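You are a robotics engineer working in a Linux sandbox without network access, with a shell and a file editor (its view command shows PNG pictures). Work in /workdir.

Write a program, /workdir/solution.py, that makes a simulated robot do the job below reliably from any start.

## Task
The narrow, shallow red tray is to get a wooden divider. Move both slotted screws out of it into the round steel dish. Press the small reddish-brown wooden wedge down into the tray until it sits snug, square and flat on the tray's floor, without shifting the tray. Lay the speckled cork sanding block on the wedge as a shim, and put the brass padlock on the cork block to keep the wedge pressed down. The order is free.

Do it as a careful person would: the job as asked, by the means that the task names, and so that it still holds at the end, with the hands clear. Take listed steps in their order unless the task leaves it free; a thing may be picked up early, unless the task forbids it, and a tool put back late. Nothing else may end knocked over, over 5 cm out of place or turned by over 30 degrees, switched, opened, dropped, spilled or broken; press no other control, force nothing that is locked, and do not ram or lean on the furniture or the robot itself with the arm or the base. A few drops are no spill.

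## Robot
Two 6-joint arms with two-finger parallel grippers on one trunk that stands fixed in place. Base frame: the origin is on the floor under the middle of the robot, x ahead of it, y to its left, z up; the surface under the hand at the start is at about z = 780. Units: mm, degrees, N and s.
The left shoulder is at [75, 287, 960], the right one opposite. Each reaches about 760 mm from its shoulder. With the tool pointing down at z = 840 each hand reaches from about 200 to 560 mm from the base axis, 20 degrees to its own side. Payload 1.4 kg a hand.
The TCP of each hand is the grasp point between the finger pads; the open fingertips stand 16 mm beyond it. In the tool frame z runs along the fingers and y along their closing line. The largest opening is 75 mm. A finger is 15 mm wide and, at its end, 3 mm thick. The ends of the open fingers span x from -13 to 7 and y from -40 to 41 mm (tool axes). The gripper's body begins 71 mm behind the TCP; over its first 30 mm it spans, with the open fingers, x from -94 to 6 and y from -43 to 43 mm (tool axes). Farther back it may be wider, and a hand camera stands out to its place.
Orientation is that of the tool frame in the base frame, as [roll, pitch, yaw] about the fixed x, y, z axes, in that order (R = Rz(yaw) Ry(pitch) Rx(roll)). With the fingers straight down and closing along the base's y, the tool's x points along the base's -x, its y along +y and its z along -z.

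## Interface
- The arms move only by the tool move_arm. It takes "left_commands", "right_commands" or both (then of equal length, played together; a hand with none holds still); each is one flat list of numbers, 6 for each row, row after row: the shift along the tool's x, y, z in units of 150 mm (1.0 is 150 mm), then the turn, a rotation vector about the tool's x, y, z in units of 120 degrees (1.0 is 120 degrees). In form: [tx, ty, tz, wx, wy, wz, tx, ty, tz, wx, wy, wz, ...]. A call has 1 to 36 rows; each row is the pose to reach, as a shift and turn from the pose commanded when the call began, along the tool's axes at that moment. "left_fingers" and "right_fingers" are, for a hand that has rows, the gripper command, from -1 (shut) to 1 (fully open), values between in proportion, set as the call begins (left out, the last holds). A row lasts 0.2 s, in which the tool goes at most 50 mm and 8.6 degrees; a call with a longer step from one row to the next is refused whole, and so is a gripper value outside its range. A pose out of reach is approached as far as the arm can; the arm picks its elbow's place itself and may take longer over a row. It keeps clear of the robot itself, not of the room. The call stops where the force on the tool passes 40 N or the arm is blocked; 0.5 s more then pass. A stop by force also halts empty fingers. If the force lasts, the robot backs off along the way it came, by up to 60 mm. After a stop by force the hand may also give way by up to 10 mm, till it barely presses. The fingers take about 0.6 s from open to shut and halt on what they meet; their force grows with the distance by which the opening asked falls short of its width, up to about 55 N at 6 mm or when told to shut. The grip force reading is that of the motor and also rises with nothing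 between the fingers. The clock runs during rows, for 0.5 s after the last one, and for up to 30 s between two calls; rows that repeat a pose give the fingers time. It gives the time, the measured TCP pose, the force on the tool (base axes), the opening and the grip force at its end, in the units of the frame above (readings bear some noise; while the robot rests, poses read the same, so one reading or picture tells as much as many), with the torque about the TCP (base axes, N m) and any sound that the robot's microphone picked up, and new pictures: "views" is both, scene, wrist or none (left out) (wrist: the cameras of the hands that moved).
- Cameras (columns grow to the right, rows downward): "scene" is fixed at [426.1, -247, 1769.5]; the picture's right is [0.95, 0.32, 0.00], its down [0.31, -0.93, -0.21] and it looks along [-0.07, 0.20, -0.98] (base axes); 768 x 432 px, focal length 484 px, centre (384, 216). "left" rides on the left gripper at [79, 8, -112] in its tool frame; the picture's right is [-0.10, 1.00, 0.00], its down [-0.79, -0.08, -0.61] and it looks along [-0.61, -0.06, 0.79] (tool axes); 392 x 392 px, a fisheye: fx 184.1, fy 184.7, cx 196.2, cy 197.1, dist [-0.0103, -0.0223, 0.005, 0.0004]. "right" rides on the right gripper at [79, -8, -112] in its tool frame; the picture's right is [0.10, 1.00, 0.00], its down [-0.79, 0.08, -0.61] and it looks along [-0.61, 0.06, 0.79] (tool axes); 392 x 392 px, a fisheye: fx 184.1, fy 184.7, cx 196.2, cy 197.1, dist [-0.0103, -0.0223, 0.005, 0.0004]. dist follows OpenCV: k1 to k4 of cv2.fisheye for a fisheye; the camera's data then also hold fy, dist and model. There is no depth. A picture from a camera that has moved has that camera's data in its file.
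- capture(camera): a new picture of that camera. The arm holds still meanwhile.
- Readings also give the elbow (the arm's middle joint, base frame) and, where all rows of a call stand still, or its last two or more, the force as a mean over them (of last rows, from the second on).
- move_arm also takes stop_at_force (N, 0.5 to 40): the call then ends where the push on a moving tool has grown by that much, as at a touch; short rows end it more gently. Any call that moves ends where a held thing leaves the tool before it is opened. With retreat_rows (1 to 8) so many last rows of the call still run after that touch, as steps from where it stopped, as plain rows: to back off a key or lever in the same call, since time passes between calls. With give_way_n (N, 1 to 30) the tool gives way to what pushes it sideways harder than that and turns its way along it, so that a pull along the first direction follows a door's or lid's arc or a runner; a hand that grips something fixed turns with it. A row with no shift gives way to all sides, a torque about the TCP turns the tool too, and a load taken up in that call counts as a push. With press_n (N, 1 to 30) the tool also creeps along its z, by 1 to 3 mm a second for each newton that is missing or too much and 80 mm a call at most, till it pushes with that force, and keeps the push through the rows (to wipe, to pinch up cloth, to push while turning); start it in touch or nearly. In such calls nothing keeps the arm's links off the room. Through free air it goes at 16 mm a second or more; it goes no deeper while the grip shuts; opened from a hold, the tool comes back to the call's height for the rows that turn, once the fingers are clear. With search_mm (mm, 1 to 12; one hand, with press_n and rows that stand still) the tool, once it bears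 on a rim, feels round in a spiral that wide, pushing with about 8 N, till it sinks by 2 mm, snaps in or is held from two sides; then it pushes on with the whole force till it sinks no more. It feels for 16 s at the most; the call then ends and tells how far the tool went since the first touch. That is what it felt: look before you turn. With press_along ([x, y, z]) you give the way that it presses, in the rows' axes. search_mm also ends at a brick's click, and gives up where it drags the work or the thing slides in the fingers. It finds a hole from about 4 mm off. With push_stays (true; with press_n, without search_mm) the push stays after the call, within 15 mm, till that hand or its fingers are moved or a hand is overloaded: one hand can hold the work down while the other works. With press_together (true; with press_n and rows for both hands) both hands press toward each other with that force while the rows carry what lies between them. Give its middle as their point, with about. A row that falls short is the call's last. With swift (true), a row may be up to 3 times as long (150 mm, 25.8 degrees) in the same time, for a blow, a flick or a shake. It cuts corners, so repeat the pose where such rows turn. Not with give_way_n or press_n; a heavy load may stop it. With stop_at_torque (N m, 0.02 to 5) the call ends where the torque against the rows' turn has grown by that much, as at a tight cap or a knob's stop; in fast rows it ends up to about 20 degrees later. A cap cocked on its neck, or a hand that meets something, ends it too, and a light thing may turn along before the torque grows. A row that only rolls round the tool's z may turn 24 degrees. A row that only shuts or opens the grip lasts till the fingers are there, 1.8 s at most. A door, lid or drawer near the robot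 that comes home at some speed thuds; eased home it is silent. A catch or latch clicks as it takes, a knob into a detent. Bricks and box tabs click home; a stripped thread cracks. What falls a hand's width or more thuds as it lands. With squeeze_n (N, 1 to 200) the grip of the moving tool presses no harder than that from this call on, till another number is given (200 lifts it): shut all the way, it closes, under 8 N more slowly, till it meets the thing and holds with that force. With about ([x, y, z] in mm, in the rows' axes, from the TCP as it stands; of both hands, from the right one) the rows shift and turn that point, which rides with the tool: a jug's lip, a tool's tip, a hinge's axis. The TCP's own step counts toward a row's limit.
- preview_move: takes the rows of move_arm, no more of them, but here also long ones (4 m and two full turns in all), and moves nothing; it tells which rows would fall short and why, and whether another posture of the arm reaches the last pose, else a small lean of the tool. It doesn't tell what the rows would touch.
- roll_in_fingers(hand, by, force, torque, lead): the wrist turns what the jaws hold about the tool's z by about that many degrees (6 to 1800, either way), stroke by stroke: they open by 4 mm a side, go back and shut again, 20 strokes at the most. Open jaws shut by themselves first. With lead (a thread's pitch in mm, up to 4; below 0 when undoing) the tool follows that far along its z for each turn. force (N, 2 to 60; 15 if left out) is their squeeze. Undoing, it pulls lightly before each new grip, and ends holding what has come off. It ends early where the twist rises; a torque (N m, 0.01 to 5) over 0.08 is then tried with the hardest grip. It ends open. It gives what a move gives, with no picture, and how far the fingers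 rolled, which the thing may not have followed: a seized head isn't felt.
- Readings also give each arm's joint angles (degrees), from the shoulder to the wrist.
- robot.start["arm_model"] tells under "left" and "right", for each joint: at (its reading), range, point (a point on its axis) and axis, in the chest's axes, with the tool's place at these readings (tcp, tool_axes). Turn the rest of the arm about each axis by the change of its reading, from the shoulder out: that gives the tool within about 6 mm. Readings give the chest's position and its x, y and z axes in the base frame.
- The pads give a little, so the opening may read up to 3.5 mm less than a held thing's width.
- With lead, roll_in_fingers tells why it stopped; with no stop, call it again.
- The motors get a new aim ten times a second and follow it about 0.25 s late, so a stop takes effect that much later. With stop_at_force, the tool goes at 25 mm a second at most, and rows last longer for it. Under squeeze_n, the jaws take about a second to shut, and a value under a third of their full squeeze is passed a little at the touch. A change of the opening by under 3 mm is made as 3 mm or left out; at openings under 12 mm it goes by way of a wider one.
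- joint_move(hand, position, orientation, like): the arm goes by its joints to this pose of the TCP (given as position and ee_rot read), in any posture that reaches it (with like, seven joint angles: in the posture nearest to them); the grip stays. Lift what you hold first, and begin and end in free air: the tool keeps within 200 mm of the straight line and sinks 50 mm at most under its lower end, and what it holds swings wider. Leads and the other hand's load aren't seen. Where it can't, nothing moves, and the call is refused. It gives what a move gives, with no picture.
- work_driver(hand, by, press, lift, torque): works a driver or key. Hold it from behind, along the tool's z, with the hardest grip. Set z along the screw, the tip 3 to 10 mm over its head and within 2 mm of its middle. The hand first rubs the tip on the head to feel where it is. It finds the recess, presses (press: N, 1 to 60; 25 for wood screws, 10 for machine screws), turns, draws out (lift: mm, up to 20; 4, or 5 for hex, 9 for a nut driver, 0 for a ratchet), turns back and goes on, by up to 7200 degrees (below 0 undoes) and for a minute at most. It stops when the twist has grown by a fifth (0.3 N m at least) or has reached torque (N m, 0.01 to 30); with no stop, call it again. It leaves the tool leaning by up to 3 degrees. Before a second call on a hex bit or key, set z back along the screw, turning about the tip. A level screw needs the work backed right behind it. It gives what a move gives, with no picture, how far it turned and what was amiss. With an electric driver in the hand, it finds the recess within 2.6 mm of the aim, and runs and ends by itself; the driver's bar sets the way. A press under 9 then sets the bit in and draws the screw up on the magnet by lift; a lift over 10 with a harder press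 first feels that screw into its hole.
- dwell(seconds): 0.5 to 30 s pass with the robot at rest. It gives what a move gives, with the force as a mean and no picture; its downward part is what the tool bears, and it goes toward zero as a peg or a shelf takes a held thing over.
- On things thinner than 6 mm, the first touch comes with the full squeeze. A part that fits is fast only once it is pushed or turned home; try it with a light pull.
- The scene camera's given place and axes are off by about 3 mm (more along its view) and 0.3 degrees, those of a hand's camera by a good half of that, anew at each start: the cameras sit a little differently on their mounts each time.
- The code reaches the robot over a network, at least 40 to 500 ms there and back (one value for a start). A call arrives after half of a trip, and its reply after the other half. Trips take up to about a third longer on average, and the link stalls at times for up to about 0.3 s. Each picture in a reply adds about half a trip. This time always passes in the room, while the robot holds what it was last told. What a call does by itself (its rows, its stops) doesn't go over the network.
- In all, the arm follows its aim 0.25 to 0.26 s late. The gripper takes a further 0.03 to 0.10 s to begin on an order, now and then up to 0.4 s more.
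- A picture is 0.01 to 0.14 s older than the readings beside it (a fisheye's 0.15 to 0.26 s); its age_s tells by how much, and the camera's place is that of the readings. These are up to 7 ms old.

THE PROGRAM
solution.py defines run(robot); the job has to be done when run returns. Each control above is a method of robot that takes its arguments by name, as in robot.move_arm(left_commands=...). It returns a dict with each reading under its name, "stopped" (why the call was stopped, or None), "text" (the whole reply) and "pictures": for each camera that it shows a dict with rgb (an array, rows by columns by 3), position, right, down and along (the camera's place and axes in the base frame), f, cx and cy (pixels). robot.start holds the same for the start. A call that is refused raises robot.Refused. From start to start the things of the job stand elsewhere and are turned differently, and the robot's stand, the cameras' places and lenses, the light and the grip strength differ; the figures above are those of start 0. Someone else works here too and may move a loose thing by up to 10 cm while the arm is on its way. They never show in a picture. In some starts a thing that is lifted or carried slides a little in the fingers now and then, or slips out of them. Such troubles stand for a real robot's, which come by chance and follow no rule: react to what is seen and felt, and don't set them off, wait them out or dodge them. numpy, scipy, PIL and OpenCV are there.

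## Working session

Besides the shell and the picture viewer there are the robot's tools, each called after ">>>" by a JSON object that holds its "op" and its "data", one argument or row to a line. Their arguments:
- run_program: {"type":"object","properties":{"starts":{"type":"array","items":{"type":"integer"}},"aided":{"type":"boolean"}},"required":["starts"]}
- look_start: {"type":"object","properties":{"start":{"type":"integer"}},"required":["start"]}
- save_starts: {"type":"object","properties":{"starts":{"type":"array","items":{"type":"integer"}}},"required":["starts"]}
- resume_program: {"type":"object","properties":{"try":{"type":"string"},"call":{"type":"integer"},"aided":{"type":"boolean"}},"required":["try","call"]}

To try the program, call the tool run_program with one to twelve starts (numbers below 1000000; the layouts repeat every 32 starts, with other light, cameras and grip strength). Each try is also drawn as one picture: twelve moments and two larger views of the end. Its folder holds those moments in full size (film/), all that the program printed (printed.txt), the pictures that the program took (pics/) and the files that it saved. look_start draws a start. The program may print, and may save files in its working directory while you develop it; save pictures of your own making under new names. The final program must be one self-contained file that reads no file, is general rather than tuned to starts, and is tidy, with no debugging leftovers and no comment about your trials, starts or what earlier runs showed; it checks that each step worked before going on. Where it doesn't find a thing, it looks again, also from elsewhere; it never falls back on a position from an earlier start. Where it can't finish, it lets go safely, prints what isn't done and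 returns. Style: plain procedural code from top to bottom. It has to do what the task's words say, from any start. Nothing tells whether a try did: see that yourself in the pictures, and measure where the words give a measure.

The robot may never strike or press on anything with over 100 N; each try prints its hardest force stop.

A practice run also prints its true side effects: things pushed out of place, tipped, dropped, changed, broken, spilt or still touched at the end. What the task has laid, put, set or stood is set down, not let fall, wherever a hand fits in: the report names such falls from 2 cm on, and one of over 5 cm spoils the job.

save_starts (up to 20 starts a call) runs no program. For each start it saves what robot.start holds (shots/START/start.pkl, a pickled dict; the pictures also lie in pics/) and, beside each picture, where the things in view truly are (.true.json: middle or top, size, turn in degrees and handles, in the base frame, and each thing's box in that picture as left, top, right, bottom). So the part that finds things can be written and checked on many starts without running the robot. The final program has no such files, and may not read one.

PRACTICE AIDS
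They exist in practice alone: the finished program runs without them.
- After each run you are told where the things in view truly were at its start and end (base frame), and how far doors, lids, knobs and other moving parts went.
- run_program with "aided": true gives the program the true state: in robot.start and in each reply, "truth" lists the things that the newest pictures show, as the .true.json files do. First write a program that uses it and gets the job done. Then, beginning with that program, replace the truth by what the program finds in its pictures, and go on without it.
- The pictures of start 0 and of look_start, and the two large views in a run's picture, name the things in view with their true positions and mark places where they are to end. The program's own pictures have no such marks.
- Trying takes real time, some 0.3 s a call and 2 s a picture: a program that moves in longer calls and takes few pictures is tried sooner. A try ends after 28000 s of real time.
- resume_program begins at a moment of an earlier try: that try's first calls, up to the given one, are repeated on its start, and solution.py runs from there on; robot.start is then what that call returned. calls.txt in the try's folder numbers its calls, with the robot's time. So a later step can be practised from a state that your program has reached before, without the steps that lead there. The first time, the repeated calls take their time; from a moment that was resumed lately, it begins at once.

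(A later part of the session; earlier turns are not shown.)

```bash
cd /workdir; cat src/f_plan.py src/g_move.py src/h_find.py
```

```text
# ---------------------------------------------------------------- choosing arms and grips

# Ways to grip: the point between the pads and the hand's heading in the thing's frame, the width there, and a cost.
GRIPS = {"wedge": [((1, 2.5), 75, 45.5, 0), ((2, 1.5), 3, 37, 4)],
         "cork": [((0, 0), 0, 62, 0)],
         "padlock": [((0, 2), 90, 40, 0)]}
TIP_HEIGHT = {"screw": 6, "wedge": 9, "cork": 10, "padlock": 4.5}
SQUEEZE = {"screw": 12, "wedge": 30, "cork": 25, "padlock": 35}
LEANS = (-20, -10, 0, 10, 18, 24, 30, 35, 39, 43)
HEADINGS = range(-180, 180, 15)


def box_points(xs, ys, zs):
    return np.stack(np.meshgrid(xs, ys, zs), -1).reshape(-1, 3).astype(float)


HAND_BODY = np.vstack([box_points([70, 88, 106], [-28, -14, 0, 14, 28], [-138, -121, -104]),
                       box_points([-94, -44, 6], [-43, 0, 43], [-101, -71])])


def finger_points(gap):
    """Points on both fingers. They touch a little beyond where they are seen to end."""
    corners = np.vstack([finger_corners(gap, side) for side in (1, -1)]) + 2.4 * UP
    return np.concatenate([corners, (corners + np.roll(corners, 1, 1))[:, ::2] / 2], 1).reshape(-1, 3)


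def tips_at(point, heading, lean, depth=0.0):
    """The tool pose that has the fingertips as low as the point, and the pads' lowest depth mm around it."""
    axes = tool_pose(np.zeros(3), heading, lean)[:3, :3]
    pinch, lowest = axes @ [0, 0, 18 - 0.55 * depth], (finger_points(0) @ axes[2]).min()
    return pose(point - np.array([pinch[0], pinch[1], lowest]), axes=axes)


TIP_POSES = np.array([tips_at(np.zeros(3), heading, lean, 5) for heading in HEADINGS for lean in LEANS[2:]])


def underside(name, frame):
    corners = np.vstack(SHAPES[name].get("rings", SHAPES[name]["corners"]))
    return carry(frame, corners)[:, 2].min()


def grips_on(name, frame):
    """Ways to grip a thing: tool poses, the thing's poses in the tool frame once gripped, widths and costs.
    A hand canted sideways reaches farther, and rolls the thing into line with its pads."""
    floor, depth = underside(name, frame), SHAPES[name]["height"] - TIP_HEIGHT[name]
    tips, cants = floor + TIP_HEIGHT[name], (0,)
    if name != "screw":
        cants = (0, -10, 10, -15, 15) if name == "cork" else (0, -9, 9)
        ways = [(carry(frame, [*point, 0]), yaw_of(frame) + heading + back, width, cost)
                for point, heading, width, cost in GRIPS[name] for back in (0, 180)]
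    elif abs(frame[2, 2]) > 0.7:
        ways = [(frame[:3, 3], heading, 10, 0) for heading in HEADINGS]
    else:
        axis, tips = np.degrees(np.arctan2(frame[1, 2], frame[0, 2])), floor + 1.5
        ways = [(carry(frame, [0, 0, 4]), axis + slant + back, 10, abs(slant) / 10)
                for slant in (-20, 0, 20) for back in (0, 180)]
    grips = []
    for (point, heading, width, cost), lean, cant in itertools.product(ways, LEANS, cants):
        upright = tips_at([*point[:2], tips], heading, lean, depth)
        pinch = pose([*point[:2], tips + depth / 2], heading)
        tool = pinch @ pose(axes=turn([cant, 0, 0])) @ np.linalg.inv(pinch) @ upright
        grips.append((tool, np.linalg.inv(upright) @ frame, width, cost + abs(cant) * (0.6 if name == "cork" else 1.5)))
    return [np.array(column) for column in zip(*grips)]


def opening_for(width):
    return min(75.0, width + 18)


def strain(arm, frames):
    """What it costs an arm to hold its tool at these poses. Stretched out it moves coarsely."""
    frames, error = np.array(frames), arm["error"]
    frames[:, :3, 3] += 15 * UP - error[9:12] - error[15:18] - frames[:, :3, :3] @ error[6:9]
    joints, spare = joints_for(arm, frames)
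    lean = np.degrees(np.arccos(np.clip(-frames[:, 2, 2], -1, 1)))
    cost = (lean / 25) ** 2 + (np.maximum(55 - joints[:, 2], 0) / 14) ** 2 + (joints[:, 5] / 95) ** 4
    return np.where(spare > 5, cost, np.inf)


def obstacles(world, ignore=()):
    listed = list(world["things"].items()) + [("screw", frame) for frame in world["other screws"]]
    return [(name, frame) for name, frame in listed if not any(frame is world["things"].get(n) for n in ignore)]


def room_around(world, frames, points, ignore):
    """For each tool pose, the least distance from these points of the hand to a thing."""
    spots = points @ frames[:, :3, :3].transpose(0, 2, 1) + frames[:, None, :3, 3]
    least = np.full(spots.shape[:2], np.inf)
    for name, frame in obstacles(world, ignore):
        local = carry(np.linalg.inv(frame), spots)
        near = (abs(local) < abs(SHAPES[name]["corners"]).max(0) + 50).all(-1)
        for normals, offsets in SHAPES[name]["solids"]:
            least[near] = np.minimum(least[near], (local[near] @ normals.T - offsets).max(1))
    return least.min(1), spots[..., 2].min(1) - BENCH


def effort(world, arm, frames, gap, ignore):
    """The strain of these tool poses, and more where the hand comes close to something."""
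    frames = np.asarray(frames)
    cost = strain(arm, frames)
    able = np.isfinite(cost)
    if able.any():
        fingers = room_around(world, frames[able], finger_points(gap), ignore)[0]
        body = np.minimum(*room_around(world, frames[able], HAND_BODY, ()))
        cost[able] += np.where((fingers > 0) & (body > 5), 3 * ramp(fingers, 7, 0) ** 2 + 4 * ramp(body, 25, 5) ** 2, np.inf)
    return cost


def wedge_middle(world):
    return carry(world["things"]["wedge"], [0.5, 0.8, 0])


def places_for(world, name):
    """The poses in which a thing may end, with their costs. The wedge spans the tray as a divider."""
    things, height = world["things"], SHAPES[name]["height"]
    tray = things["tray"]
    if name == "wedge":
        return [(pose([*tray[:2, 3], TRAY_FLOOR + height / 2], yaw_of(tray) + yaw), 0) for yaw in (-90, 90)]
    middle = pose([*wedge_middle(world)[:2], RESTS_AT[name] + height / 2], yaw_of(tray))
    balance = pose([0, -4 if name == "padlock" else 0, 0])
    return [(middle @ pose(yaw=yaw) @ balance, 0.6 * (yaw % 90 != 0)) for yaw in HEADINGS]


def tips_over(point):
    """Tool poses of all headings and leans with the fingertips at this point."""
    return TIP_POSES + pose(point) - np.eye(4)


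def endings(world, name, in_hand, spot):
    """The tool poses that leave a held thing in its place, or on the given spot of the bench, with their costs."""
    if name == "screw":
        aside = 30 * (-1) ** world["screws in dish"]
        point = [*(world["things"]["dish"][:2, 3] + [0, aside]), DISH_FLOOR + 12] if spot is None else spot[:3, 3] + 2 * UP
        return tips_over(point), np.zeros(len(TIP_POSES))
    frames, costs = zip(*(places_for(world, name) if spot is None else [(spot, 0)]))
    return np.array(frames) @ np.linalg.inv(in_hand), np.array(costs, float)


def ending_costs(world, arm, name, in_hand, width, spot):
    frames, costs = endings(world, name, in_hand, spot)
    return costs + effort(world, arm, frames, width + 4, (name, "dish") if name == "screw" else (name,))


def best_plan(world, name, frame, spot=None):
    """The cheapest way to take a thing from this pose to its place, or to the spot."""
    tools, in_hands, widths, costs = grips_on(name, frame)
    best = {"cost": np.inf}
    for arm in world["arms"].values():
        taking = costs.astype(float)
        for width in set(widths):
            taking[widths == width] += effort(world, arm, tools[widths == width], opening_for(width), (name,))
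        for index in np.argsort(taking)[:1 if name == "screw" else None]:
            if taking[index] >= best["cost"]:
                break
            cost = taking[index] + ending_costs(world, arm, name, in_hands[index], widths[index], spot).min()
            if cost < best["cost"]:
                best = {"cost": cost, "name": name, "arm": arm, "grip": np.linalg.inv(frame) @ tools[index],
                        "in_hand": in_hands[index], "width": widths[index], "spot": spot}
    return best


def free_spots(world, name):
    """Spots of bare bench with room for the thing and the fingers, the most central first."""
    grid = bench_grid(10)
    bare = sample(world["overview"]["like"]["bench"], project(world["overview"], grid)) > 0.5
    bare = cv2.medianBlur(bare.astype(np.uint8), 3)
    for other, frame in obstacles(world, (name,)):
        corners = (carry(frame, SHAPES[other]["corners"])[:, :2] - grid[0, 0, :2]) / 10
        cv2.fillConvexPoly(bare, cv2.convexHull(corners.round().astype(np.int32)), 0)
    room = 10 * cv2.distanceTransform(np.pad(bare, 1), cv2.DIST_L2, 5)[1:-1, 1:-1]
    spots = grid[room > np.linalg.norm(SHAPES[name]["outline"], axis=1).max() + 20]
    chosen = []
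    for spot in sorted(spots, key=lambda spot: np.hypot(spot[0] - 350, 0.7 * spot[1])):
        if len(chosen) < 4 and all(np.linalg.norm(spot - other) > 70 for other in chosen):
            chosen.append(spot)
    return chosen


def plan_transfer(world, name):
    """Chooses arm and grip for a thing. If no single grip will do, it is first put down on a free spot."""
    frame = world["things"][name]
    best = best_plan(world, name, frame)
    for point in free_spots(world, name) if best["cost"] > 11 else []:
        for yaw in range(0, 1 if name == "screw" else YAW_RANGE[name], 30):
            spot = pose(point + UP * SHAPES[name]["height"] / 2, yaw)
            plan = best_plan(world, name, frame, spot)
            if plan["cost"] + 4 < best["cost"]:
                plan["cost"] += 4 + best_plan(world, name, spot)["cost"]
                best = plan if plan["cost"] < best["cost"] else best
    trace(world, "plan", name=name, plan=best)
    if not np.isfinite(best["cost"]):
        raise RuntimeError(f"the {name} can't be gripped where it lies")
    return best


# ---------------------------------------------------------------- moving and looking

def run_path(world, arm, frames, **options):
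    """Takes the tool through these poses and looks. The view tells under "stopped" what cut the move short."""
    reply = follow(world["robot"], arm, [reading_for(arm, frame) for frame in frames], views="wrist", **options)
    return {**look(world, arm, reply["pictures"].get(arm["hand"])), "stopped": reply["stopped"]}


def line(start, end, step):
    change = change_between(start, end)
    count = int(max(np.linalg.norm(change[:3]) / step, np.linalg.norm(change[3:]) / 4)) + 2
    return [nudged(start, change * share) for share in np.linspace(0, 1, count + 1)[1:]]


def glide(world, arm, goal, **options):
    return run_path(world, arm, line(true_tool(arm), goal, 7), **options)


def lift_needed(world, arm, frame, clear):
    """By how much this tool pose is too low for the hand and its load to pass clear over everything."""
    points = np.vstack([HAND_BODY, finger_points(arm["gap"])])
    if arm["held"]:
        corners = SHAPES[arm["held"]]["corners"]
        corners = np.vstack([corners, SHAPES[arm["held"]].get("shackle", corners)])
        between = (corners[:, None] * 3 + corners[None]).reshape(-1, 3) / 4
        points = np.vstack([points, carry(arm["in_hand"], between)])
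    points = carry(frame, points)
    need = BENCH + clear - points[:, 2].min()
    for name, other in obstacles(world):
        local = carry(np.linalg.inv(other), points)
        top = carry(other, SHAPES[name]["corners"])[:, 2].max()
        for normals, offsets in SHAPES[name]["solids"]:
            over = (local @ normals[:-2].T - offsets[:-2]).max(1) < 30
            need = max(need, np.max(top + clear - points[over, 2], initial=need))
    return max(need, 0.0)


def travel(world, arm, goal, **options):
    """Goes straight across to the goal. An empty hand passes high over the things, a load is carried low."""
    start = true_tool(arm)
    first, last = joints_for(arm, [start, goal])[0]
    count = int(max(apart(start, goal) / 20, abs(last - first).max() / 5)) + 2
    frames = [pose(start[:3, 3] + share * (goal[:3, 3] - start[:3, 3]),
                   axes=tool_at(arm, first + share * (last - first))[:3, :3]) for share in np.linspace(0, 1, count)]
    lifts = np.array([lift_needed(world, arm, frame, 15 if arm["held"] else 35) for frame in frames])
    lifts = (lifts - 8 * np.maximum(abs(np.arange(count) - np.arange(count)[:, None]) - 1, 0)).max(1)
    frames = [lifted(frame, lift) for frame, lift in zip(frames, lifts)]
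    return run_path(world, arm, line(start, frames[0], 12) + frames[1:] + line(frames[-1], goal, 12), **options)


def set_fingers(world, arm, gap, **options):
    return send(world["robot"], arm, [], fingers=gap, **options)


def park(world, hands=("left", "right")):
    """Takes these arms out of the way and out of the scene camera's view."""
    for hand in hands:
        arm = world["arms"][hand]
        aside = tool_pose([260, 440 if hand == "left" else -440, 990], 0, 10)
        if apart(true_tool(arm), aside) > 40:
            if true_tool(arm)[2, 3] < BENCH + 110:
                glide(world, arm, lifted(true_tool(arm), BENCH + 120 - true_tool(arm)[2, 3]))
            travel(world, arm, aside)


def take_turn(world, arm):
    park(world, [hand for hand in world["arms"] if hand != arm["hand"]])


def viewpoint(world, point, height, arms=None):
    """An arm, and a tool pose this high from which its camera has a steep view of the point."""
    best = (np.inf, None, None)
    for arm in arms or world["arms"].values():
        way = point[:2] - arm["base"][:2]
        heading = np.degrees(np.arctan2(way[1], way[0]))
        for back in range(0, 200, 25):
            frames = [tool_pose([*(point[:2] - back * unit(way)), height], heading, lean) for lean in (0, 10, 20, 30)]
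            costs = strain(arm, frames) + (back / 50) ** 2 + 2 * (apart(true_tool(arm), frames[0]) > 200)
            if costs.min() < best[0]:
                best = (costs.min(), arm, frames[costs.argmin()])
    return best[1:]


def inspect(world, point, height=BENCH + 90):
    """Looks at a point from close by, with the open hand that gets there best."""
    arm, frame = viewpoint(world, point, height)
    if arm is None:
        return look_from_above(world)
    take_turn(world, arm)
    return travel(world, arm, frame, fingers=75)


# ---------------------------------------------------------------- finding things

def floors_for(world, name):
    """The heights on which a thing may rest, each with the thing that it then rests on."""
    things = world["things"]
    below = RESTS_ON.get(name)
    if below not in things:
        return [(BENCH, None)]
    return [(BENCH, None), (TRAY_FLOOR if below == "tray" else things[below][2, 3] + SHAPES[below]["height"] / 2, below)]


def spot_thing(world, view, name, near=None, radius=0.0):
    """Searches a view for a thing, and puts it on the map if it is there."""
    others = {other: frame for other, frame in world["things"].items() if other in THINGS and other != name}
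    best = (0.5, None)
    for floor, below in floors_for(world, name):
        area = (near, radius) if below is None else (others[below][:3, 3], 50)
        for score, frame in search(view, name, others, *area, floor):
            on = {other for other in others if is_within(frame, others[other], other, 8)}
            wrong = any(name == other and apart(frame, place) < 20 for other, place in world["mistakes"])
            if score > best[0] and not wrong and (below in on if below else not on):
                best = (score, frame)
    trace(world, "spot", name=name, score=best[0], frame=best[1], view=view)
    if best[1] is not None:
        enter(world, name, best[1])
    return best[1] is not None


def survey(world):
    """Looks over the whole bench with the arms out of the way, for whatever isn't where the map has it."""
    park(world)
    view = world["overview"] = look_from_above(world)
    for name in THINGS:
        if name not in view["seen"] and name not in world["done"] and spot_thing(world, view, name):
            view = world["overview"] = look_from_above(world, view["picture"])


def sight(world, arm, view, name):
    """Whether the hand's view shows the thing, where the map has it or moved from there."""
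    if name == "screw":
        return sight_screw(world, view)
    if name not in view["seen"] and spot_thing(world, view, name, world["things"][name][:3, 3], 150):
        view = look(world, arm, view["picture"])
    return name in view["seen"]


def find(world, name, near=None):
    """Finds a thing that isn't on the map: where it was last, then in the overview, then all over the bench."""
    world["things"].pop(name, None)
    if near is not None and spot_thing(world, inspect(world, near, BENCH + 130), name, near, 200):
        return
    survey(world)
    for x in (380, 560):
        for y in (0, -180, 180, -360, 360):
            if name not in world["things"]:
                spot_thing(world, inspect(world, np.array([x, y, BENCH]), BENCH + 150), name, np.array([x, y]), 200)
    if name not in world["things"]:
        raise RuntimeError(f"the {name} can't be found")


def screws_in(world, view, near, radius):
    """The screws that a view shows in the tray or on the bench around a point, the best match first."""
    things, found = world["things"], []
    for floor, below in floors_for(world, "screw"):
        for spot in blobs(view, "screw", floor + 7, near, radius, 12):
            on = {name for name in set(THINGS) & set(things) if is_within(pose(spot), things[name], name, 2)}
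            if on == ({below} if below else set()):
                found.append(search_screw(view, spot, floor, 7))
    chosen = []
    for score, frame in sorted(found, key=lambda trial: -trial[0]):
        if score > 0.7 and all(apart(frame, other) > 12 for other in chosen):
            chosen.append(frame)
    trace(world, "screws", found=found, view=view)
    return chosen


def sight_screw(world, view):
    frame = world["things"]["screw"]
    score, frame = match_screw(view, frame, 8)
    trace(world, "screw", score=score, frame=frame)
    if score > 0.62:
        world["things"]["screw"] = frame
    return score > 0.62
```

```bash
cd /workdir; cat src/i_hand.py src/j_job.py; cat dev/lib.py; cat dev/t_pics.py
```

```text
# ---------------------------------------------------------------- taking and putting

def is_close(miss, side, limits):
    """Whether a miss is within the limits: level and square to side, along side, in height, and in yaw."""
    side = unit(side[:2])
    return (abs(np.array([miss[:2] @ [-side[1], side[0]], miss[:2] @ side, miss[2], miss[5]])) < limits).all()


def rise(world, arm, height, **options):
    return glide(world, arm, lifted(true_tool(arm), height), **options)


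def holds(world, arm, width, view=None):
    """Whether the jaws still have the thing between them. After a stop they are first given time to shut."""
    if view is not None and view["stopped"]:
        set_fingers(world, arm, 0, hold=6)
    return (2.0 if arm["held"] == "screw" else width - 7) < arm["gap"] < width + 7


def give_up_hold(world, arm, width):
    arm["held"] = None
    set_fingers(world, arm, opening_for(width))
    rise(world, arm, 50)


def take(world, plan):
    """Grips a thing and lifts it. If it isn't as expected, the hand ends open and above it."""
    arm, name, grip, width = plan["arm"], plan["name"], plan["grip"], plan["width"]
    things, planned = world["things"], world["things"][name]
    above = SHAPES[name]["height"] - TIP_HEIGHT[name] + 9
    take_turn(world, arm)
    view = travel(world, arm, lifted(planned @ grip, 60), fingers=75)
    for height, limits in ((60, [12, 12, 12, 8]), (above, [3, 2.5, 3.5, 3]), (0, [3, 2.5, 2, 3])):
        for attempt in range(7):
            found = sight(world, arm, view, name) and not view["stopped"]
            if not found or apart(things[name], planned) > (25 if height == 60 else 7):
                rise(world, arm, 70 - height)
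                return "moved" if found else "lost"
            goal = lifted(things[name] @ grip, height)
            miss = change_between(goal, true_tool(arm))
            trace(world, "miss", what=f"take {name} {height:.0f}", miss=miss, goal=goal, arm=arm)
            if is_close(miss, goal[:3, 1], np.multiply(limits, 1 + 0.15 * attempt)):
                break
            view = glide(world, arm, goal, fingers=opening_for(width))
        planned = things[name]

    set_fingers(world, arm, 0, squeeze_n=SQUEEZE[name])
    offset = (goal[:3, 3] - true_tool(arm)[:3, 3]) @ goal[:3, :3] * [1, 0, 1]
    arm.update(held=name, in_hand=pose(offset) @ plan["in_hand"], slack=spread([1.5, 1.5, 1.5, 2, 2, 4]))
    del things[name]
    trace(world, "grip", arm=arm)
    if holds(world, arm, width) and holds(world, arm, width, rise(world, arm, 20)):
        return "held"
    give_up_hold(world, arm, width)
    return "dropped"


def bear_down(world, arm, depth):
    """Lets the tool sink by depth, or else push straight down on what it meets."""
    give, sinks = give_of(arm)
    start = arm["joints"] + arm["lag"]
    reply = send(world["robot"], arm, np.linspace(start, start + give * depth / sinks, 4)[1:], views="wrist")
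    return {**look(world, arm, reply["pictures"].get(arm["hand"])), "stopped": reply["stopped"]}


def put(world, plan):
    """Carries what the hand holds to its place, or to the plan's spot, sets it down and lets go."""
    arm, name, width, spot = plan["arm"], plan["name"], plan["width"], plan["spot"]
    below = None if spot is not None else "dish" if name == "screw" else RESTS_ON[name]
    snug = below == "tray"

    def choose():
        return ending_costs(world, arm, name, arm["in_hand"], width, spot).argmin()

    def goal_at(height):
        return lifted(endings(world, name, arm["in_hand"], spot)[0][way], height)

    # The cork would hide the wedge from right above it, so the first look at that is from the side.
    way = choose()
    goal = goal_at(25)
    aside = 80 * (below == "wedge") * goal[:3, 1] * np.sign((true_tool(arm) - goal)[:3, 3] @ goal[:3, 1])
    view = travel(world, arm, pose(aside) @ goal)
    if not holds(world, arm, width, view):
        return "dropped"
    if below and not sight(world, arm, view, below):
        return "no place"
    way = choose()
    if apart(goal_at(25), true_tool(arm)) > 12:
        view = travel(world, arm, goal_at(25))

    for height, limits in ((25, [8, 8, 8, 6]), (12, [3, 1.3, 3, 1.5] if snug else [3, 3, 3.5, 4])):
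        for attempt in range(9):
            if not holds(world, arm, width, view):
                return "dropped"
            goal = goal_at(height)
            miss = change_between(goal, true_tool(arm))
            trace(world, "miss", what=f"put {name} {height:.0f}", miss=miss, goal=goal, arm=arm)
            if is_close(miss, world["things"]["tray"][:3, 1], np.multiply(limits, 1 + 0.1 * attempt)):
                break
            view = glide(world, arm, goal)

    view = glide(world, arm, goal_at(1), touching=True)
    for _ in range(0 if name == "screw" else 3):
        miss = change_between(goal_at(0), true_tool(arm))
        trace(world, "miss", what=f"put {name} down", miss=miss, goal=goal_at(0), arm=arm)
        if miss[2] < 1 or view["stopped"]:
            break
        view = bear_down(world, arm, min(miss[2], 4) + 1)
    if not holds(world, arm, width, view):
        return "dropped"

    frame, rest = true_tool(arm) @ arm["in_hand"], goal_at(0) @ arm["in_hand"]
    set_fingers(world, arm, arm["gap"] + (7 if snug else 11))
    arm["held"] = None
    if name != "screw":
        enter(world, name, pose([*frame[:2, 3], rest[2, 3]], yaw_of(frame)), [2, 2, 1, 2, 2, 3])
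    rise(world, arm, 22)
    view = rise(world, arm, 25, fingers=75)
    trace(world, "placed", name=name, view=view, arm=arm)
    return "placed" if name == "screw" or sight(world, arm, view, name) else "lost"


def press_wedge(world):
    """Pushes straight down on the wedge with shut fingertips. Tells whether the push was firm."""
    def over_wedge():
        return tips_over(wedge_middle(world) + UP * SHAPES["wedge"]["height"] / 2)

    costs = {hand: effort(world, arm, over_wedge(), 0, ("wedge",)) + (apart(true_tool(arm), over_wedge()[0]) > 150)
             for hand, arm in world["arms"].items()}
    hand = min(costs, key=lambda hand: costs[hand].min())
    arm, way = world["arms"][hand], costs[hand].argmin()
    take_turn(world, arm)
    if not sight(world, arm, travel(world, arm, lifted(over_wedge()[way], 40), fingers=75), "wedge"):
        return False
    glide(world, arm, lifted(over_wedge()[way], 16), fingers=0)
    glide(world, arm, lifted(over_wedge()[way], 5))

    start, (give, _) = arm["joints"] + arm["lag"], give_of(arm)
    firm = False
    for force in (5, 11, 18, 25):
        reply = send(world["robot"], arm, np.linspace(arm["joints"] + arm["lag"], start + force * give, 5)[1:], hold=4)
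        trace(world, "press", arm=arm, force=force)
        firm = arm["force"][2] > 15
        if reply["stopped"] or apart(true_tool(arm), over_wedge()[way]) > 10 or arm["force"][2] > 24:
            break
    send(world["robot"], arm, np.linspace(arm["joints"] + arm["lag"], start, 9)[1:])
    rise(world, arm, 20)
    rise(world, arm, 20, fingers=75)
    trace(world, "press", arm=arm, force=0)
    return firm


# ---------------------------------------------------------------- the job

def is_placed(world, name):
    """Whether the map has the thing flat in its place."""
    frame = world["things"].get(name)
    if frame is None or RESTS_ON[name] not in world["things"]:
        return False
    place = min((place for place, _ in places_for(world, name)), key=lambda place: abs(wrap(yaw_of(place) - yaw_of(frame))))
    miss = change_between(place, frame)
    trace(world, "check", name=name, miss=miss)
    return apart(place, frame) < 9 and abs(miss[2]) < 3 and tilt_of(frame) < 5 and (name != "wedge" or abs(miss[5]) < 5)


def transfer(world, name):
    """One attempt to take a thing to its place. Tells how that ended."""
    plan = plan_transfer(world, name)
    arm = plan["arm"]
    outcome = take(world, plan)
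    if outcome == "held":
        outcome = put(world, plan)
        if outcome == "dropped":
            give_up_hold(world, arm, plan["width"])
    trace(world, "outcome", name=name, outcome=outcome)
    if outcome in ("lost", "dropped") and name != "screw":
        find(world, name, true_tool(arm)[:3, 3])
    return "relayed" if outcome == "placed" and plan["spot"] is not None else outcome


def clear_tray(world):
    for _ in range(8):
        if world["screws in dish"] == 2:
            return
        world["things"].pop("screw", None)
        view = inspect(world, world["things"]["tray"][:3, 3])
        screws = screws_in(world, view, world["things"]["tray"][:3, 3], 120)
        if not screws:
            raise RuntimeError("a screw can't be found")
        world["things"]["screw"], world["other screws"] = screws[0], screws[1:]
        world["screws in dish"] += transfer(world, "screw") == "placed"
        world["other screws"] = []


def place(world, name):
    for _ in range(8):
        if name not in world["things"]:
            find(world, name)
        if is_placed(world, name):
            return
        transfer(world, name)
    raise RuntimeError(f"the {name} didn't get to its place")


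def run(robot):
    world = new_world(robot)
    try:
        survey(world)
        for name in ("tray", "dish"):
            if name not in world["things"]:
                find(world, name)
        clear_tray(world)
        place(world, "wedge")
        press_wedge(world)
        world["done"] |= {"wedge", "tray"}
        place(world, "cork")
        place(world, "padlock")
    except RuntimeError as trouble:
        print("Not finished:", trouble)
    park(world)
import sys,glob,types,json,pickle,numpy as np,cv2
np.set_printoptions(precision=2,suppress=True,linewidth=200)
def load():
    m=types.ModuleType('sol'); src=''.join(open(f).read() for f in sorted(glob.glob('/workdir/src/[a-y]_*.py')))
    open('/tmp/sol_all.py','w').write(src)
    exec(compile(src,'/tmp/sol_all.py','exec'),m.__dict__); return m
S=load()
from common import truth,start,get,reading,campose
NAMES={'red screw tray':'tray','steel dish':'dish','wood offcut':'wedge','sanding block':'cork','padlock':'padlock'}
def true_things(tr):
    o={}
    for t in tr:
        if t['name'] in NAMES:
            n=NAMES[t['name']]; T=S.pose(t['centre'],t['yaw'])
            if n=='padlock': T=T@S.pose([0,-13.5,0.5])
            o[n]=T
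    return o
def draw(view,things,k=3,col=(0,255,0),im=None):
    if im is None: im=cv2.resize(view['rgb'][:,:,::-1].astype(np.uint8),None,fx=k,fy=k,interpolation=cv2.INTER_CUBIC)
    for n,T in things.items():
        if n not in S.SHAPES or T is None: continue
        P,px,half,nr,ol=S.seen_edges(view,n,T,{a:b for a,b in things.items() if a in S.SHAPES and b is not None})
        for p,h in zip(px,half):
            a=((p-.7*h+.5)*k-.5)*16; b=((p+.7*h+.5)*k-.5)*16
            if abs(a).max()<1e6: cv2.line(im,tuple(int(v) for v in a),tuple(int(v) for v in b),col,1,cv2.LINE_AA,4)
        if n=='padlock':
            for p in S.project(view,S.carry(T,S.SHAPES[n]['shackle'])):
                if abs(p).max()<1e4: cv2.circle(im,tuple(int(v) for v in (p+.5)*k),1,col,-1)
    return im
def sheet(ims,cols,path='/tmp/m.png'):
    ims=list(ims)
    while len(ims)%cols: ims.append(np.zeros_like(ims[0]))
    cv2.imwrite(path,np.vstack([np.hstack(ims[i:i+cols]) for i in range(0,len(ims),cols)]))
def looks(run):
    return pickle.load(open(glob.glob(f'/workdir/runs/{run}*/looks.pkl')[0],'rb'))
def picture_of(e,frame=None):
    T=e['pose'] if frame is None else frame; L=e['lens']
    return dict(rgb=cv2.imdecode(e['jpg'],1),position=T[:3,3],right=T[:3,0],down=T[:3,1],along=T[:3,2],f=L['focal'][0],fy=L['focal'][1],cx=L['centre'][0]+.5,cy=L['centre'][1]+.5,dist=L['dist'])
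from lib import *
# usage: t_pics.py run crop-thing|- scale pic pic ...
run,what,k=sys.argv[1],sys.argv[2],float(sys.argv[3]); L={e['pic']:e for e in looks(run)}; ims=[]
for n in map(int,sys.argv[4:]):
    e=L[n]; p=picture_of(e); v=S.lens_of(p); v['rgb']=p['rgb']
    if what=='-':
        im=draw(v,e['seen'],k); im=draw(v,{a:b for a,b in e['things'].items() if a not in e['seen']},k,(255,0,255),im); im=im[int(20*k):int(290*k),int(20*k):int(372*k)].copy()
    else:
        P=e['things'][what][:3,3] if what in e['things'] else e['tool'][:3,3]
        c=np.clip(S.project(v,P).astype(int),80,310); im=cv2.resize(p['rgb'][c[1]-70:c[1]+70,c[0]-80:c[0]+80,::-1],None,fx=k,fy=k,interpolation=cv2.INTER_CUBIC)
    cv2.putText(im,str(n),(2,14),0,.5,(0,255,255),1); ims.append(im)
sheet(ims,min(len(ims),max(1,1450//ims[0].shape[1])))
```

```bash
cd /workdir; dev/lg 011_start1 . 0 40
```

```text
1 look 1 l [260.1 441.9 987.7] gap 75.0 F [-0.8 -1.4 -1.1] 
2 look 2 r [258.3 -439.9 989.3] gap 75.0 F [-1.7 2.5 -1.5] 
3 spot tray 1.00 [632.1 -69.2 786.] yaw 169.9
3 fit chi 0 [-0. 0. 0.3 -0. -0. -0.] tra1.00/48
3 spot dish 1.00 [627.6 72.2 790.] yaw -0.0
3 fit chi 0 [0. 0. -0.5 -0. 0. 0.] tra1.00/48 dis1.00/24
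3 spot cork 0.67 [492.2 -211.9 795.] yaw 100.5
3 fit chi 0 [0. 0.1 -0.1 -0. -0. 0.] tra1.00/48 dis1.00/24 cor0.81/32
3 spot wedge 0.84 [470.4 -75.2 789.] yaw 133.5
3 fit chi 0 [0. 0. 0.2 -0. 0. 0.] tra1.00/48 dis1.00/24 cor0.78/32 wed0.99/35
3 spot padlock 0.83 [433.8 98.1 787.5] yaw -9.9
3 fit chi 0 [0.1 0. 0.2 -0. 0. -0.] tra1.00/48 dis1.00/24 cor0.81/32 wed0.99/35 pad1.00/24
4 fit chi 7 [0.9 -5.9 -3.9 -0.2 2.8 0.3] tra1.00/49 dis0.86/14 cor0.62/12 wed0.98/43 pad0.67/12
4 look 4 r [564.7 -104.7 869.2] gap 75.0 F [-2.9 -1.6 0.5] tra[3. 1.4 0. -0.2] dis[1.9 0.9 -0. 0.1] cor[2.8 -2.1 -0. 0.3] wed[1.2 1.3 -0. -0.] pad[0.9 2.3 0. -0.6]
4 screws [0.98 [605.4 -64.6 790.5] yaw 0.0, 0.99 [605.5 -64.7 790.5] yaw 0.0, 0.98 [650.1 -72.9 790.5] yaw 0.0, 0.97 [650.2 -72.7 790.5] yaw 0.0, 0.98 [650.1 -72.9 790.5]
4 PLAN screw 8.9 [605.5 -64.7 790.5] yaw 0.0 left lean 43 cant 0 10 None
5 fit chi 4 [-0.2 -0.3 0.1 -0.1 0.2 -0.] tra1.00/50 dis1.00/17 cor0.73/12 wed0.98/45 pad0.71/14
5 look 5 r [564.1 -105.5 896.8] gap 75.0 F [-0.6 -0.4 -2.6] tra[3.5 1. 0. -0.3] dis[1.9 0.6 -0. 0.4] cor[2.8 -2.6 -0. 0.2] wed[1.2 1. -0. -0.2] pad[0.9 2.2 0. -0.4]
6 look 6 r [257.1 -440.6 988.1] gap 75.0 F [1.1 1. -2.1] 
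8 fit chi 5 [-3.1 0.3 5.3 -2.5 -0.8 0.8] tra1.00/50 dis0.79/14 wed0.97/15
8 look 7 l [593.4 -58.4 868.] gap 75.0 F [0. 0.5 0.8] tra[4.5 -0.8 0. -0.3] dis[3.1 -0.7 0. 0.1] wed[2.2 -0.3 -0. -0.2]
8 screw 0.98 [607.3 -65.9 790.5]
8 miss take screw 60 [-5.5 2.7 1.1 -2.2 -0.3 1.] elbow 20
8 screw 0.98 [607.3 -65.9 790.5]
8 miss take screw 16 [-5.5 2.7 45.1 -2.2 -0.3 1.] elbow 20
9 fit chi 5 [-0.6 0. -0.5 -0.1 -0. -0.3] tra0.81/43 dis0.64/14 cor0.88/25 wed0.99/19
9 look 8 l [596.1 -60.9 821.3] gap 27.9 F [-1.8 1.3 1.4] tra[4.8 -1.3 0.1 -0.4] dis[3.1 -0.8 -0. 0.4] cor[3.9 -4.3 -0. 0.] wed[2.3 -0.7 -0. -0.2]
9 screw 0.85 [608.2 -66.5 790.5]
9 miss take screw 16 [-3.7 0.7 -1.6 0.1 0.1 -0.3] elbow 17
10 fit chi 4 [-0.7 0.3 0.2 0.1 -0. -0.2] tra0.88/42 dis0.86/14 cor0.88/24 wed0.99/19
10 look 9 l [596.8 -60.5 814.8] gap 27.9 F [3.7 -3.3 0.2] tra[5. -1.6 0.1 -0.6] dis[3.1 -0.6 -0. 0.4] cor[4. -4.3 -0. -0.1] wed[2.5 -0.7 -0. -0.1]
10 screw 0.60 [607.9 -66.8 790.5]
11 fit chi 9 [1.8 -0.7 0.3 -0.1 0.1 0.2] tra1.00/50 dis0.71/14 cor0.86/26 wed0.96/18
11 look 10 l [591.9 -56.9 864.3] gap 27.9 F [-0.7 0.4 -2.2] tra[4.7 -1.6 0. -0.5] dis[2.9 -0.4 0. -0.3] cor[4. -4.1 -0. -0.2] wed[2.1 -0.6 -0. -0.1]
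11 OUTCOME {name: screw, outcome: lost}
12 fit chi 7 [-0.9 0.7 -0.5 0. 0.1 0.1] tra1.00/50 dis0.93/15 cor0.88/28 wed0.97/18
12 look 11 l [583.9 -51.2 904.4] gap 27.9 F [3.5 -2.3 -1.] tra[4.9 -1.9 0. -0.5] dis[3. -0.2 0. 0.] cor[3.8 -4.1 -0. -0.] wed[2.3 -0.7 0. -0.1]
14 look 12 l [261.9 440.3 988.4] gap 27.9 F [-2. -2. -2.1] 
15 fit chi 1 [0.3 -0.3 0.6 -0. 0.2 -0.1] tra1.00/50 dis0.78/18 wed1.00/20
15 look 13 r [588.6 -89.4 868.4] gap 75.0 F [-7.5 -3.6 -0.8] tra[5. -1.5 0. -0.6] dis[3. -0.3 -0. 0.4] wed[2.1 -0.8 -0. -0.1]
15 screws [1.00 [608.1 -66.8 790.5] yaw 0.0, 1.00 [650.4 -76.1 790.5] yaw 0.0, 1.01 [608.1 -66.8 790.5] yaw 0.0] [[648.0, -74.0, 791.0], [603.0, -66.0, 791.0]]
15 PLAN screw 9.2 [608.1 -66.8 790.5] yaw 0.0 right lean 35 cant 0 10 [410. -10. 786.5] yaw 0.0
16 fit chi 4 [-0.7 1.2 -0.8 0.2 -0.1 0.2] tra1.00/50 dis0.79/24
16 look 14 r [599.1 -67.3 867.7] gap 75.0 F [0.9 0.4 2.] tra[4.8 -1.3 0. -0.7] dis[3.1 -0.4 -0. -0.]
16 screw 0.97 [607.5 -67. 790.5]
16 miss take screw 60 [-0.6 1.8 -0.2 0. -0.1 -0.] elbow 47
16 screw 0.97 [607.5 -67. 790.5]
16 miss take screw 16 [-0.6 1.8 43.8 0. -0.1 -0.] elbow 47
17 fit chi 2 [0. 0.2 -0.4 -0. 0.1 -0.1] tra1.00/43 dis0.83/24 wed0.98/12
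17 look 15 r [599.2 -68.2 824.3] gap 28.1 F [-4.2 -1.8 2.] tra[4.9 -1.1 0.1 -0.6] dis[3. -0.6 -0. 0.3] wed[2. -0.4 -0. -0.2]
17 screw 0.99 [608.1 -66.4 790.5]
17 miss take screw 16 [-1.1 0.2 0.3 -0.1 0.4 0.1] elbow 51
17 screw 0.99 [608.1 -66.4 790.5]
17 miss take screw 0 [-1.1 0.2 16.3 -0.1 0.4 0.1] elbow 51
18 fit chi 1 [-0.2 0.1 -0.3 -0. 0. 0.] tra1.00/39 dis0.87/24 wed0.97/13
18 look 16 r [599.1 -68.1 807.1] gap 28.1 F [-0.5 -0.5 1.8] tra[5. -1.1 0. -0.6] dis[3. -0.8 -0. 0.5] wed[2.1 -0.3 0. -0.3]
18 screw 0.91 [609.2 -66.4 790.5]
18 miss take screw 0 [-2.2 0.4 -0.8 -0.2 0.5 0.1] elbow 52
19 GRIP gap 8.6
20 fit chi 5 [-0.1 -0.1 -0.8 -0.1 0.1 -0.] tra1.00/39 dis0.96/24 wed0.97/13
20 look 17 r [596.7 -69.3 820.1] gap 8.6 F [0.7 -0. -2.7] tra[5. -1. 0.1 -0.6] dis[2.8 -1. -0. -0.4] wed[2.2 -0.2 0. -0.3]
21 fit chi 2 [0.6 0.4 0.4 -0.4 -0.1 0.1] cor0.81/29 wed0.83/31 pad0.96/24
21 look 18 r [411.7 -10.2 830.7] gap 8.6 F [-1.4 -1.6 1.3] cor[3.7 -4. -0. -0.] wed[2.4 -0.7 0. -0.2] pad[1.9 0.4 0. -0.4]
21 miss put screw 25 [1.7 -0.2 -1.2 -0.4 0. -0.1] elbow 51
21 miss put screw 12 [1.7 -0.2 11.8 -0.4 0. -0.1] elbow 51
22 fit chi 4 [0.6 -0.3 0.6 -0.2 0. -0.1] cor0.55/19 wed0.84/25 pad1.00/24
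22 look 19 r [407.9 -11.8 816.5] gap 8.6 F [3. 2.7 1.1] cor[3.5 -4. -0. -0.1] wed[2.4 -0.4 -0. -0.3] pad[1.7 0.4 -0. -0.5]
22 miss put screw 12 [-2.1 -1.8 -2.4 -0.3 0.5 -0.1] elbow 55
23 fit chi 3 [-0.4 0.2 -0.5 -0.1 0. -0.1] cor0.93/17 wed0.80/25 pad0.96/24
23 look 20 r [408.8 -11.5 806.9] gap 8.6 F [-2.6 -1.7 1.4] cor[3.7 -3.8 -0. -0.1] wed[2.6 -0.4 0. -0.3] pad[2. 0.3 0. -0.5]
25 fit chi 1 [-0.1 0.2 -0.3 -0.1 0.1 0.] wed0.77/22 pad1.00/24
25 look 21 r [407.2 -12.7 825.1] gap 19.6 F [1.5 1.5 -2.] wed[2.6 -0.4 0. -0.3] pad[2.1 0.1 0. -0.4]
26 fit chi 3 [-0. 0.7 -0.1 0.1 -0.2 -0.] tra1.00/12 cor0.82/17 wed0.87/22 pad1.00/24
26 look 22 r [406.7 -12.5 849.5] gap 75.0 F [-0.3 0.3 -2.2] tra[5.2 -1.2 -0. -0.5] cor[3.7 -3.9 0. -0.1] wed[2.6 -0.7 0. -0.3] pad[2. 0.2 0. -0.4]
26 PLACED screw False [tray, cork, wedge, padlock]
26 OUTCOME {name: screw, outcome: placed}
27 fit chi 4 [0.7 -0.6 1.7 0.3 -0.2 -0.] tra1.00/50 dis1.00/18
27 look 23 r [588. -90.5 872.9] gap 75.0 F [-2.8 -0.5 -0.1] tra[5.3 -0.9 0. -0.5] dis[2.9 -1.4 -0. -0.4]
27 screws [0.99 [653. -75.1 790.5] yaw 0.0, 1.00 [652.3 -75. 790.5] yaw 0.0] [[647.0, -74.0, 791.0]]
27 PLAN screw 11.9 [652.3 -75. 790.5] yaw 0.0 right lean 39 cant 0 10 [410. -10. 786.5] yaw 0.0
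28 fit chi 6 [0.5 1.4 -2.2 0. -0.3 0.] tra1.00/50 dis1.00/19
28 look 24 r [644.8 -73.7 864.9] gap 75.0 F [-11.1 -6.1 -0.9] tra[5.1 -0.4 0.1 -0.6] dis[2.7 -1.5 -0. 0.]
28 screw 0.95 [651.5 -73.9 790.5]
28 miss take screw 60 [2.2 0.2 -2.6 -0. -0.3 0.2] elbow 27
28 screw 0.95 [651.4 -73.9 790.5]
28 miss take screw 16 [2.2 0.2 41.4 -0. -0.3 0.2] elbow 27
29 fit chi 5 [1.3 0.7 -0.2 0.1 0.1 -0.1] tra1.00/42 dis0.74/20
29 look 25 r [641. -73.5 816.2] gap 30.0 F [-2.5 -1.6 0.5] tra[5. -0.4 0.1 -0.8] dis[2.6 -1.6 -0.1 -0.2]
29 screw 0.92 [652.4 -73.9 790.5]
29 miss take screw 16 [-2.5 0.3 -7.2 -0.4 0.6 -0.2] elbow 35
30 fit chi 10 [-0.4 -0.1 -1.1 -0.1 0.1 -0.1] tra1.00/45 dis0.95/19
30 look 26 r [644.4 -71.5 825.5] gap 27.0 F [2.6 2.1 -1.3] tra[5.2 -0.2 0.1 -0.7] dis[2.5 -1.9 -0. -0.4]
30 screw 0.93 [652.4 -73.9 790.5]
30 miss take screw 16 [0.9 2.4 2. 0.3 -0. 0.4] elbow 34
30 screw 0.93 [652.4 -73.9 790.5]
30 miss take screw 0 [0.9 2.4 18. 0.3 -0. 0.4] elbow 34
31 fit chi 2 [0.3 -0.2 0.5 0.1 0. -0.1] tra1.00/40 dis0.83/18
31 look 27 r [640.1 -74.8 802.4] gap 27.0 F [-0.8 0.2 0.7] tra[5.1 -0.1 0. -0.8] dis[2.5 -2. -0.1 0.3]
31 screw 0.85 [653.6 -73.8 790.5]
31 miss take screw 0 [-4.6 -1. -5.1 -0.1 0.5 0.] elbow 38
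32 fit chi 2 [0.3 0. 0.4 0. 0. -0.1] tra1.00/43 dis0.89/18
32 look 28 r [645.8 -72.8 810.] gap 27.0 F [-6. -3. 1.2] tra[5.1 -0. 0. -0.9] dis[2.4 -2.2 -0.1 0.1]
32 screw 0.80 [653.4 -73. 790.5]
32 miss take screw 0 [1.2 0.1 2.5 -0. 0. -0.2] elbow 35
33 GRIP gap 8.6
34 fit chi 7 [-0.3 -0.2 -0.9 -0.2 0. -0.1] tra1.00/45 dis0.94/18
34 look 29 r [645. -73.3 826.9] gap 8.6 F [-2.1 -1.6 -2.1] tra[5.3 0. 0.1 -0.9] dis[2.3 -2.3 0. -0.2]
35 fit chi 2 [-0.9 0.4 -0.3 -0.3 0. 0.3] cor0.84/26 pad1.00/24
35 look 30 r [409. -8.5 830.] gap 8.6 F [2. 1. -1.2] cor[3.6 -3.5 -0. -0.] pad[2.4 0.3 0. -0.5]
35 miss put screw 25 [-1. 1.5 -1.9 -0.5 0.2 0.2] elbow 52
35 miss put screw 12 [-1. 1.5 11.1 -0.5 0.2 0.2] elbow 52
36 fit chi 1 [0.3 0.2 0.3 -0. -0. -0.1] cor0.64/21 pad1.00/24
36 look 31 r [410.4 -9.8 818.4] gap 8.6 F [-2.8 -1.3 1.1] cor[3.7 -3.5 -0. -0.] pad[2.3 0.2 -0. -0.6]
36 miss put screw 12 [0.4 0.2 -0.5 -0.2 -0. -0.] elbow 54
37 fit chi 0 [-0.2 0.2 0.3 -0. -0. -0.] cor0.86/19 pad1.00/24
37 look 32 r [409.5 -10.7 806.6] gap 8.6 F [1.9 1.3 1.3] cor[3.7 -3.5 -0. 0.] pad[2.4 0.1 -0. -0.6]
39 fit chi 0 [-0.1 0.1 -0.1 -0. 0. 0.] pad1.00/24
39 look 33 r [407.7 -11.5 827.7] gap 19.6 F [0.6 0.5 -2.4] pad[2.4 0.1 0. -0.6]
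40 fit chi 1 [-0.1 0.1 -0.1 0. 0.1 0.1] tra1.00/14 cor0.85/17 pad1.00/24
40 look 34 r [408.5 -10.6 852.6] gap 74.9 F [-0.7 -0.3 -2.2] tra[5.4 -0.2 0. -0.7] cor[3.8 -3.4 0. 0.1] pad[2.3 0.2 0. -0.6]
40 PLACED screw False [tray, cork, padlock]
40 OUTCOME {name: screw, outcome: placed}
```

```bash
cd /workdir/dev; python t_pics.py 011_start1 screw 3 7 8 9 25 27 28; cat ../runs/011_start1/printed.txt | tail -5; ./lg 011_start1 'PLAN|OUTCOME|screws|Err' 40 200
```

```text
Not finished: a screw can't be found
calls 43 t 133.8
40 OUTCOME {name: screw, outcome: placed}
41 screws [] []
```

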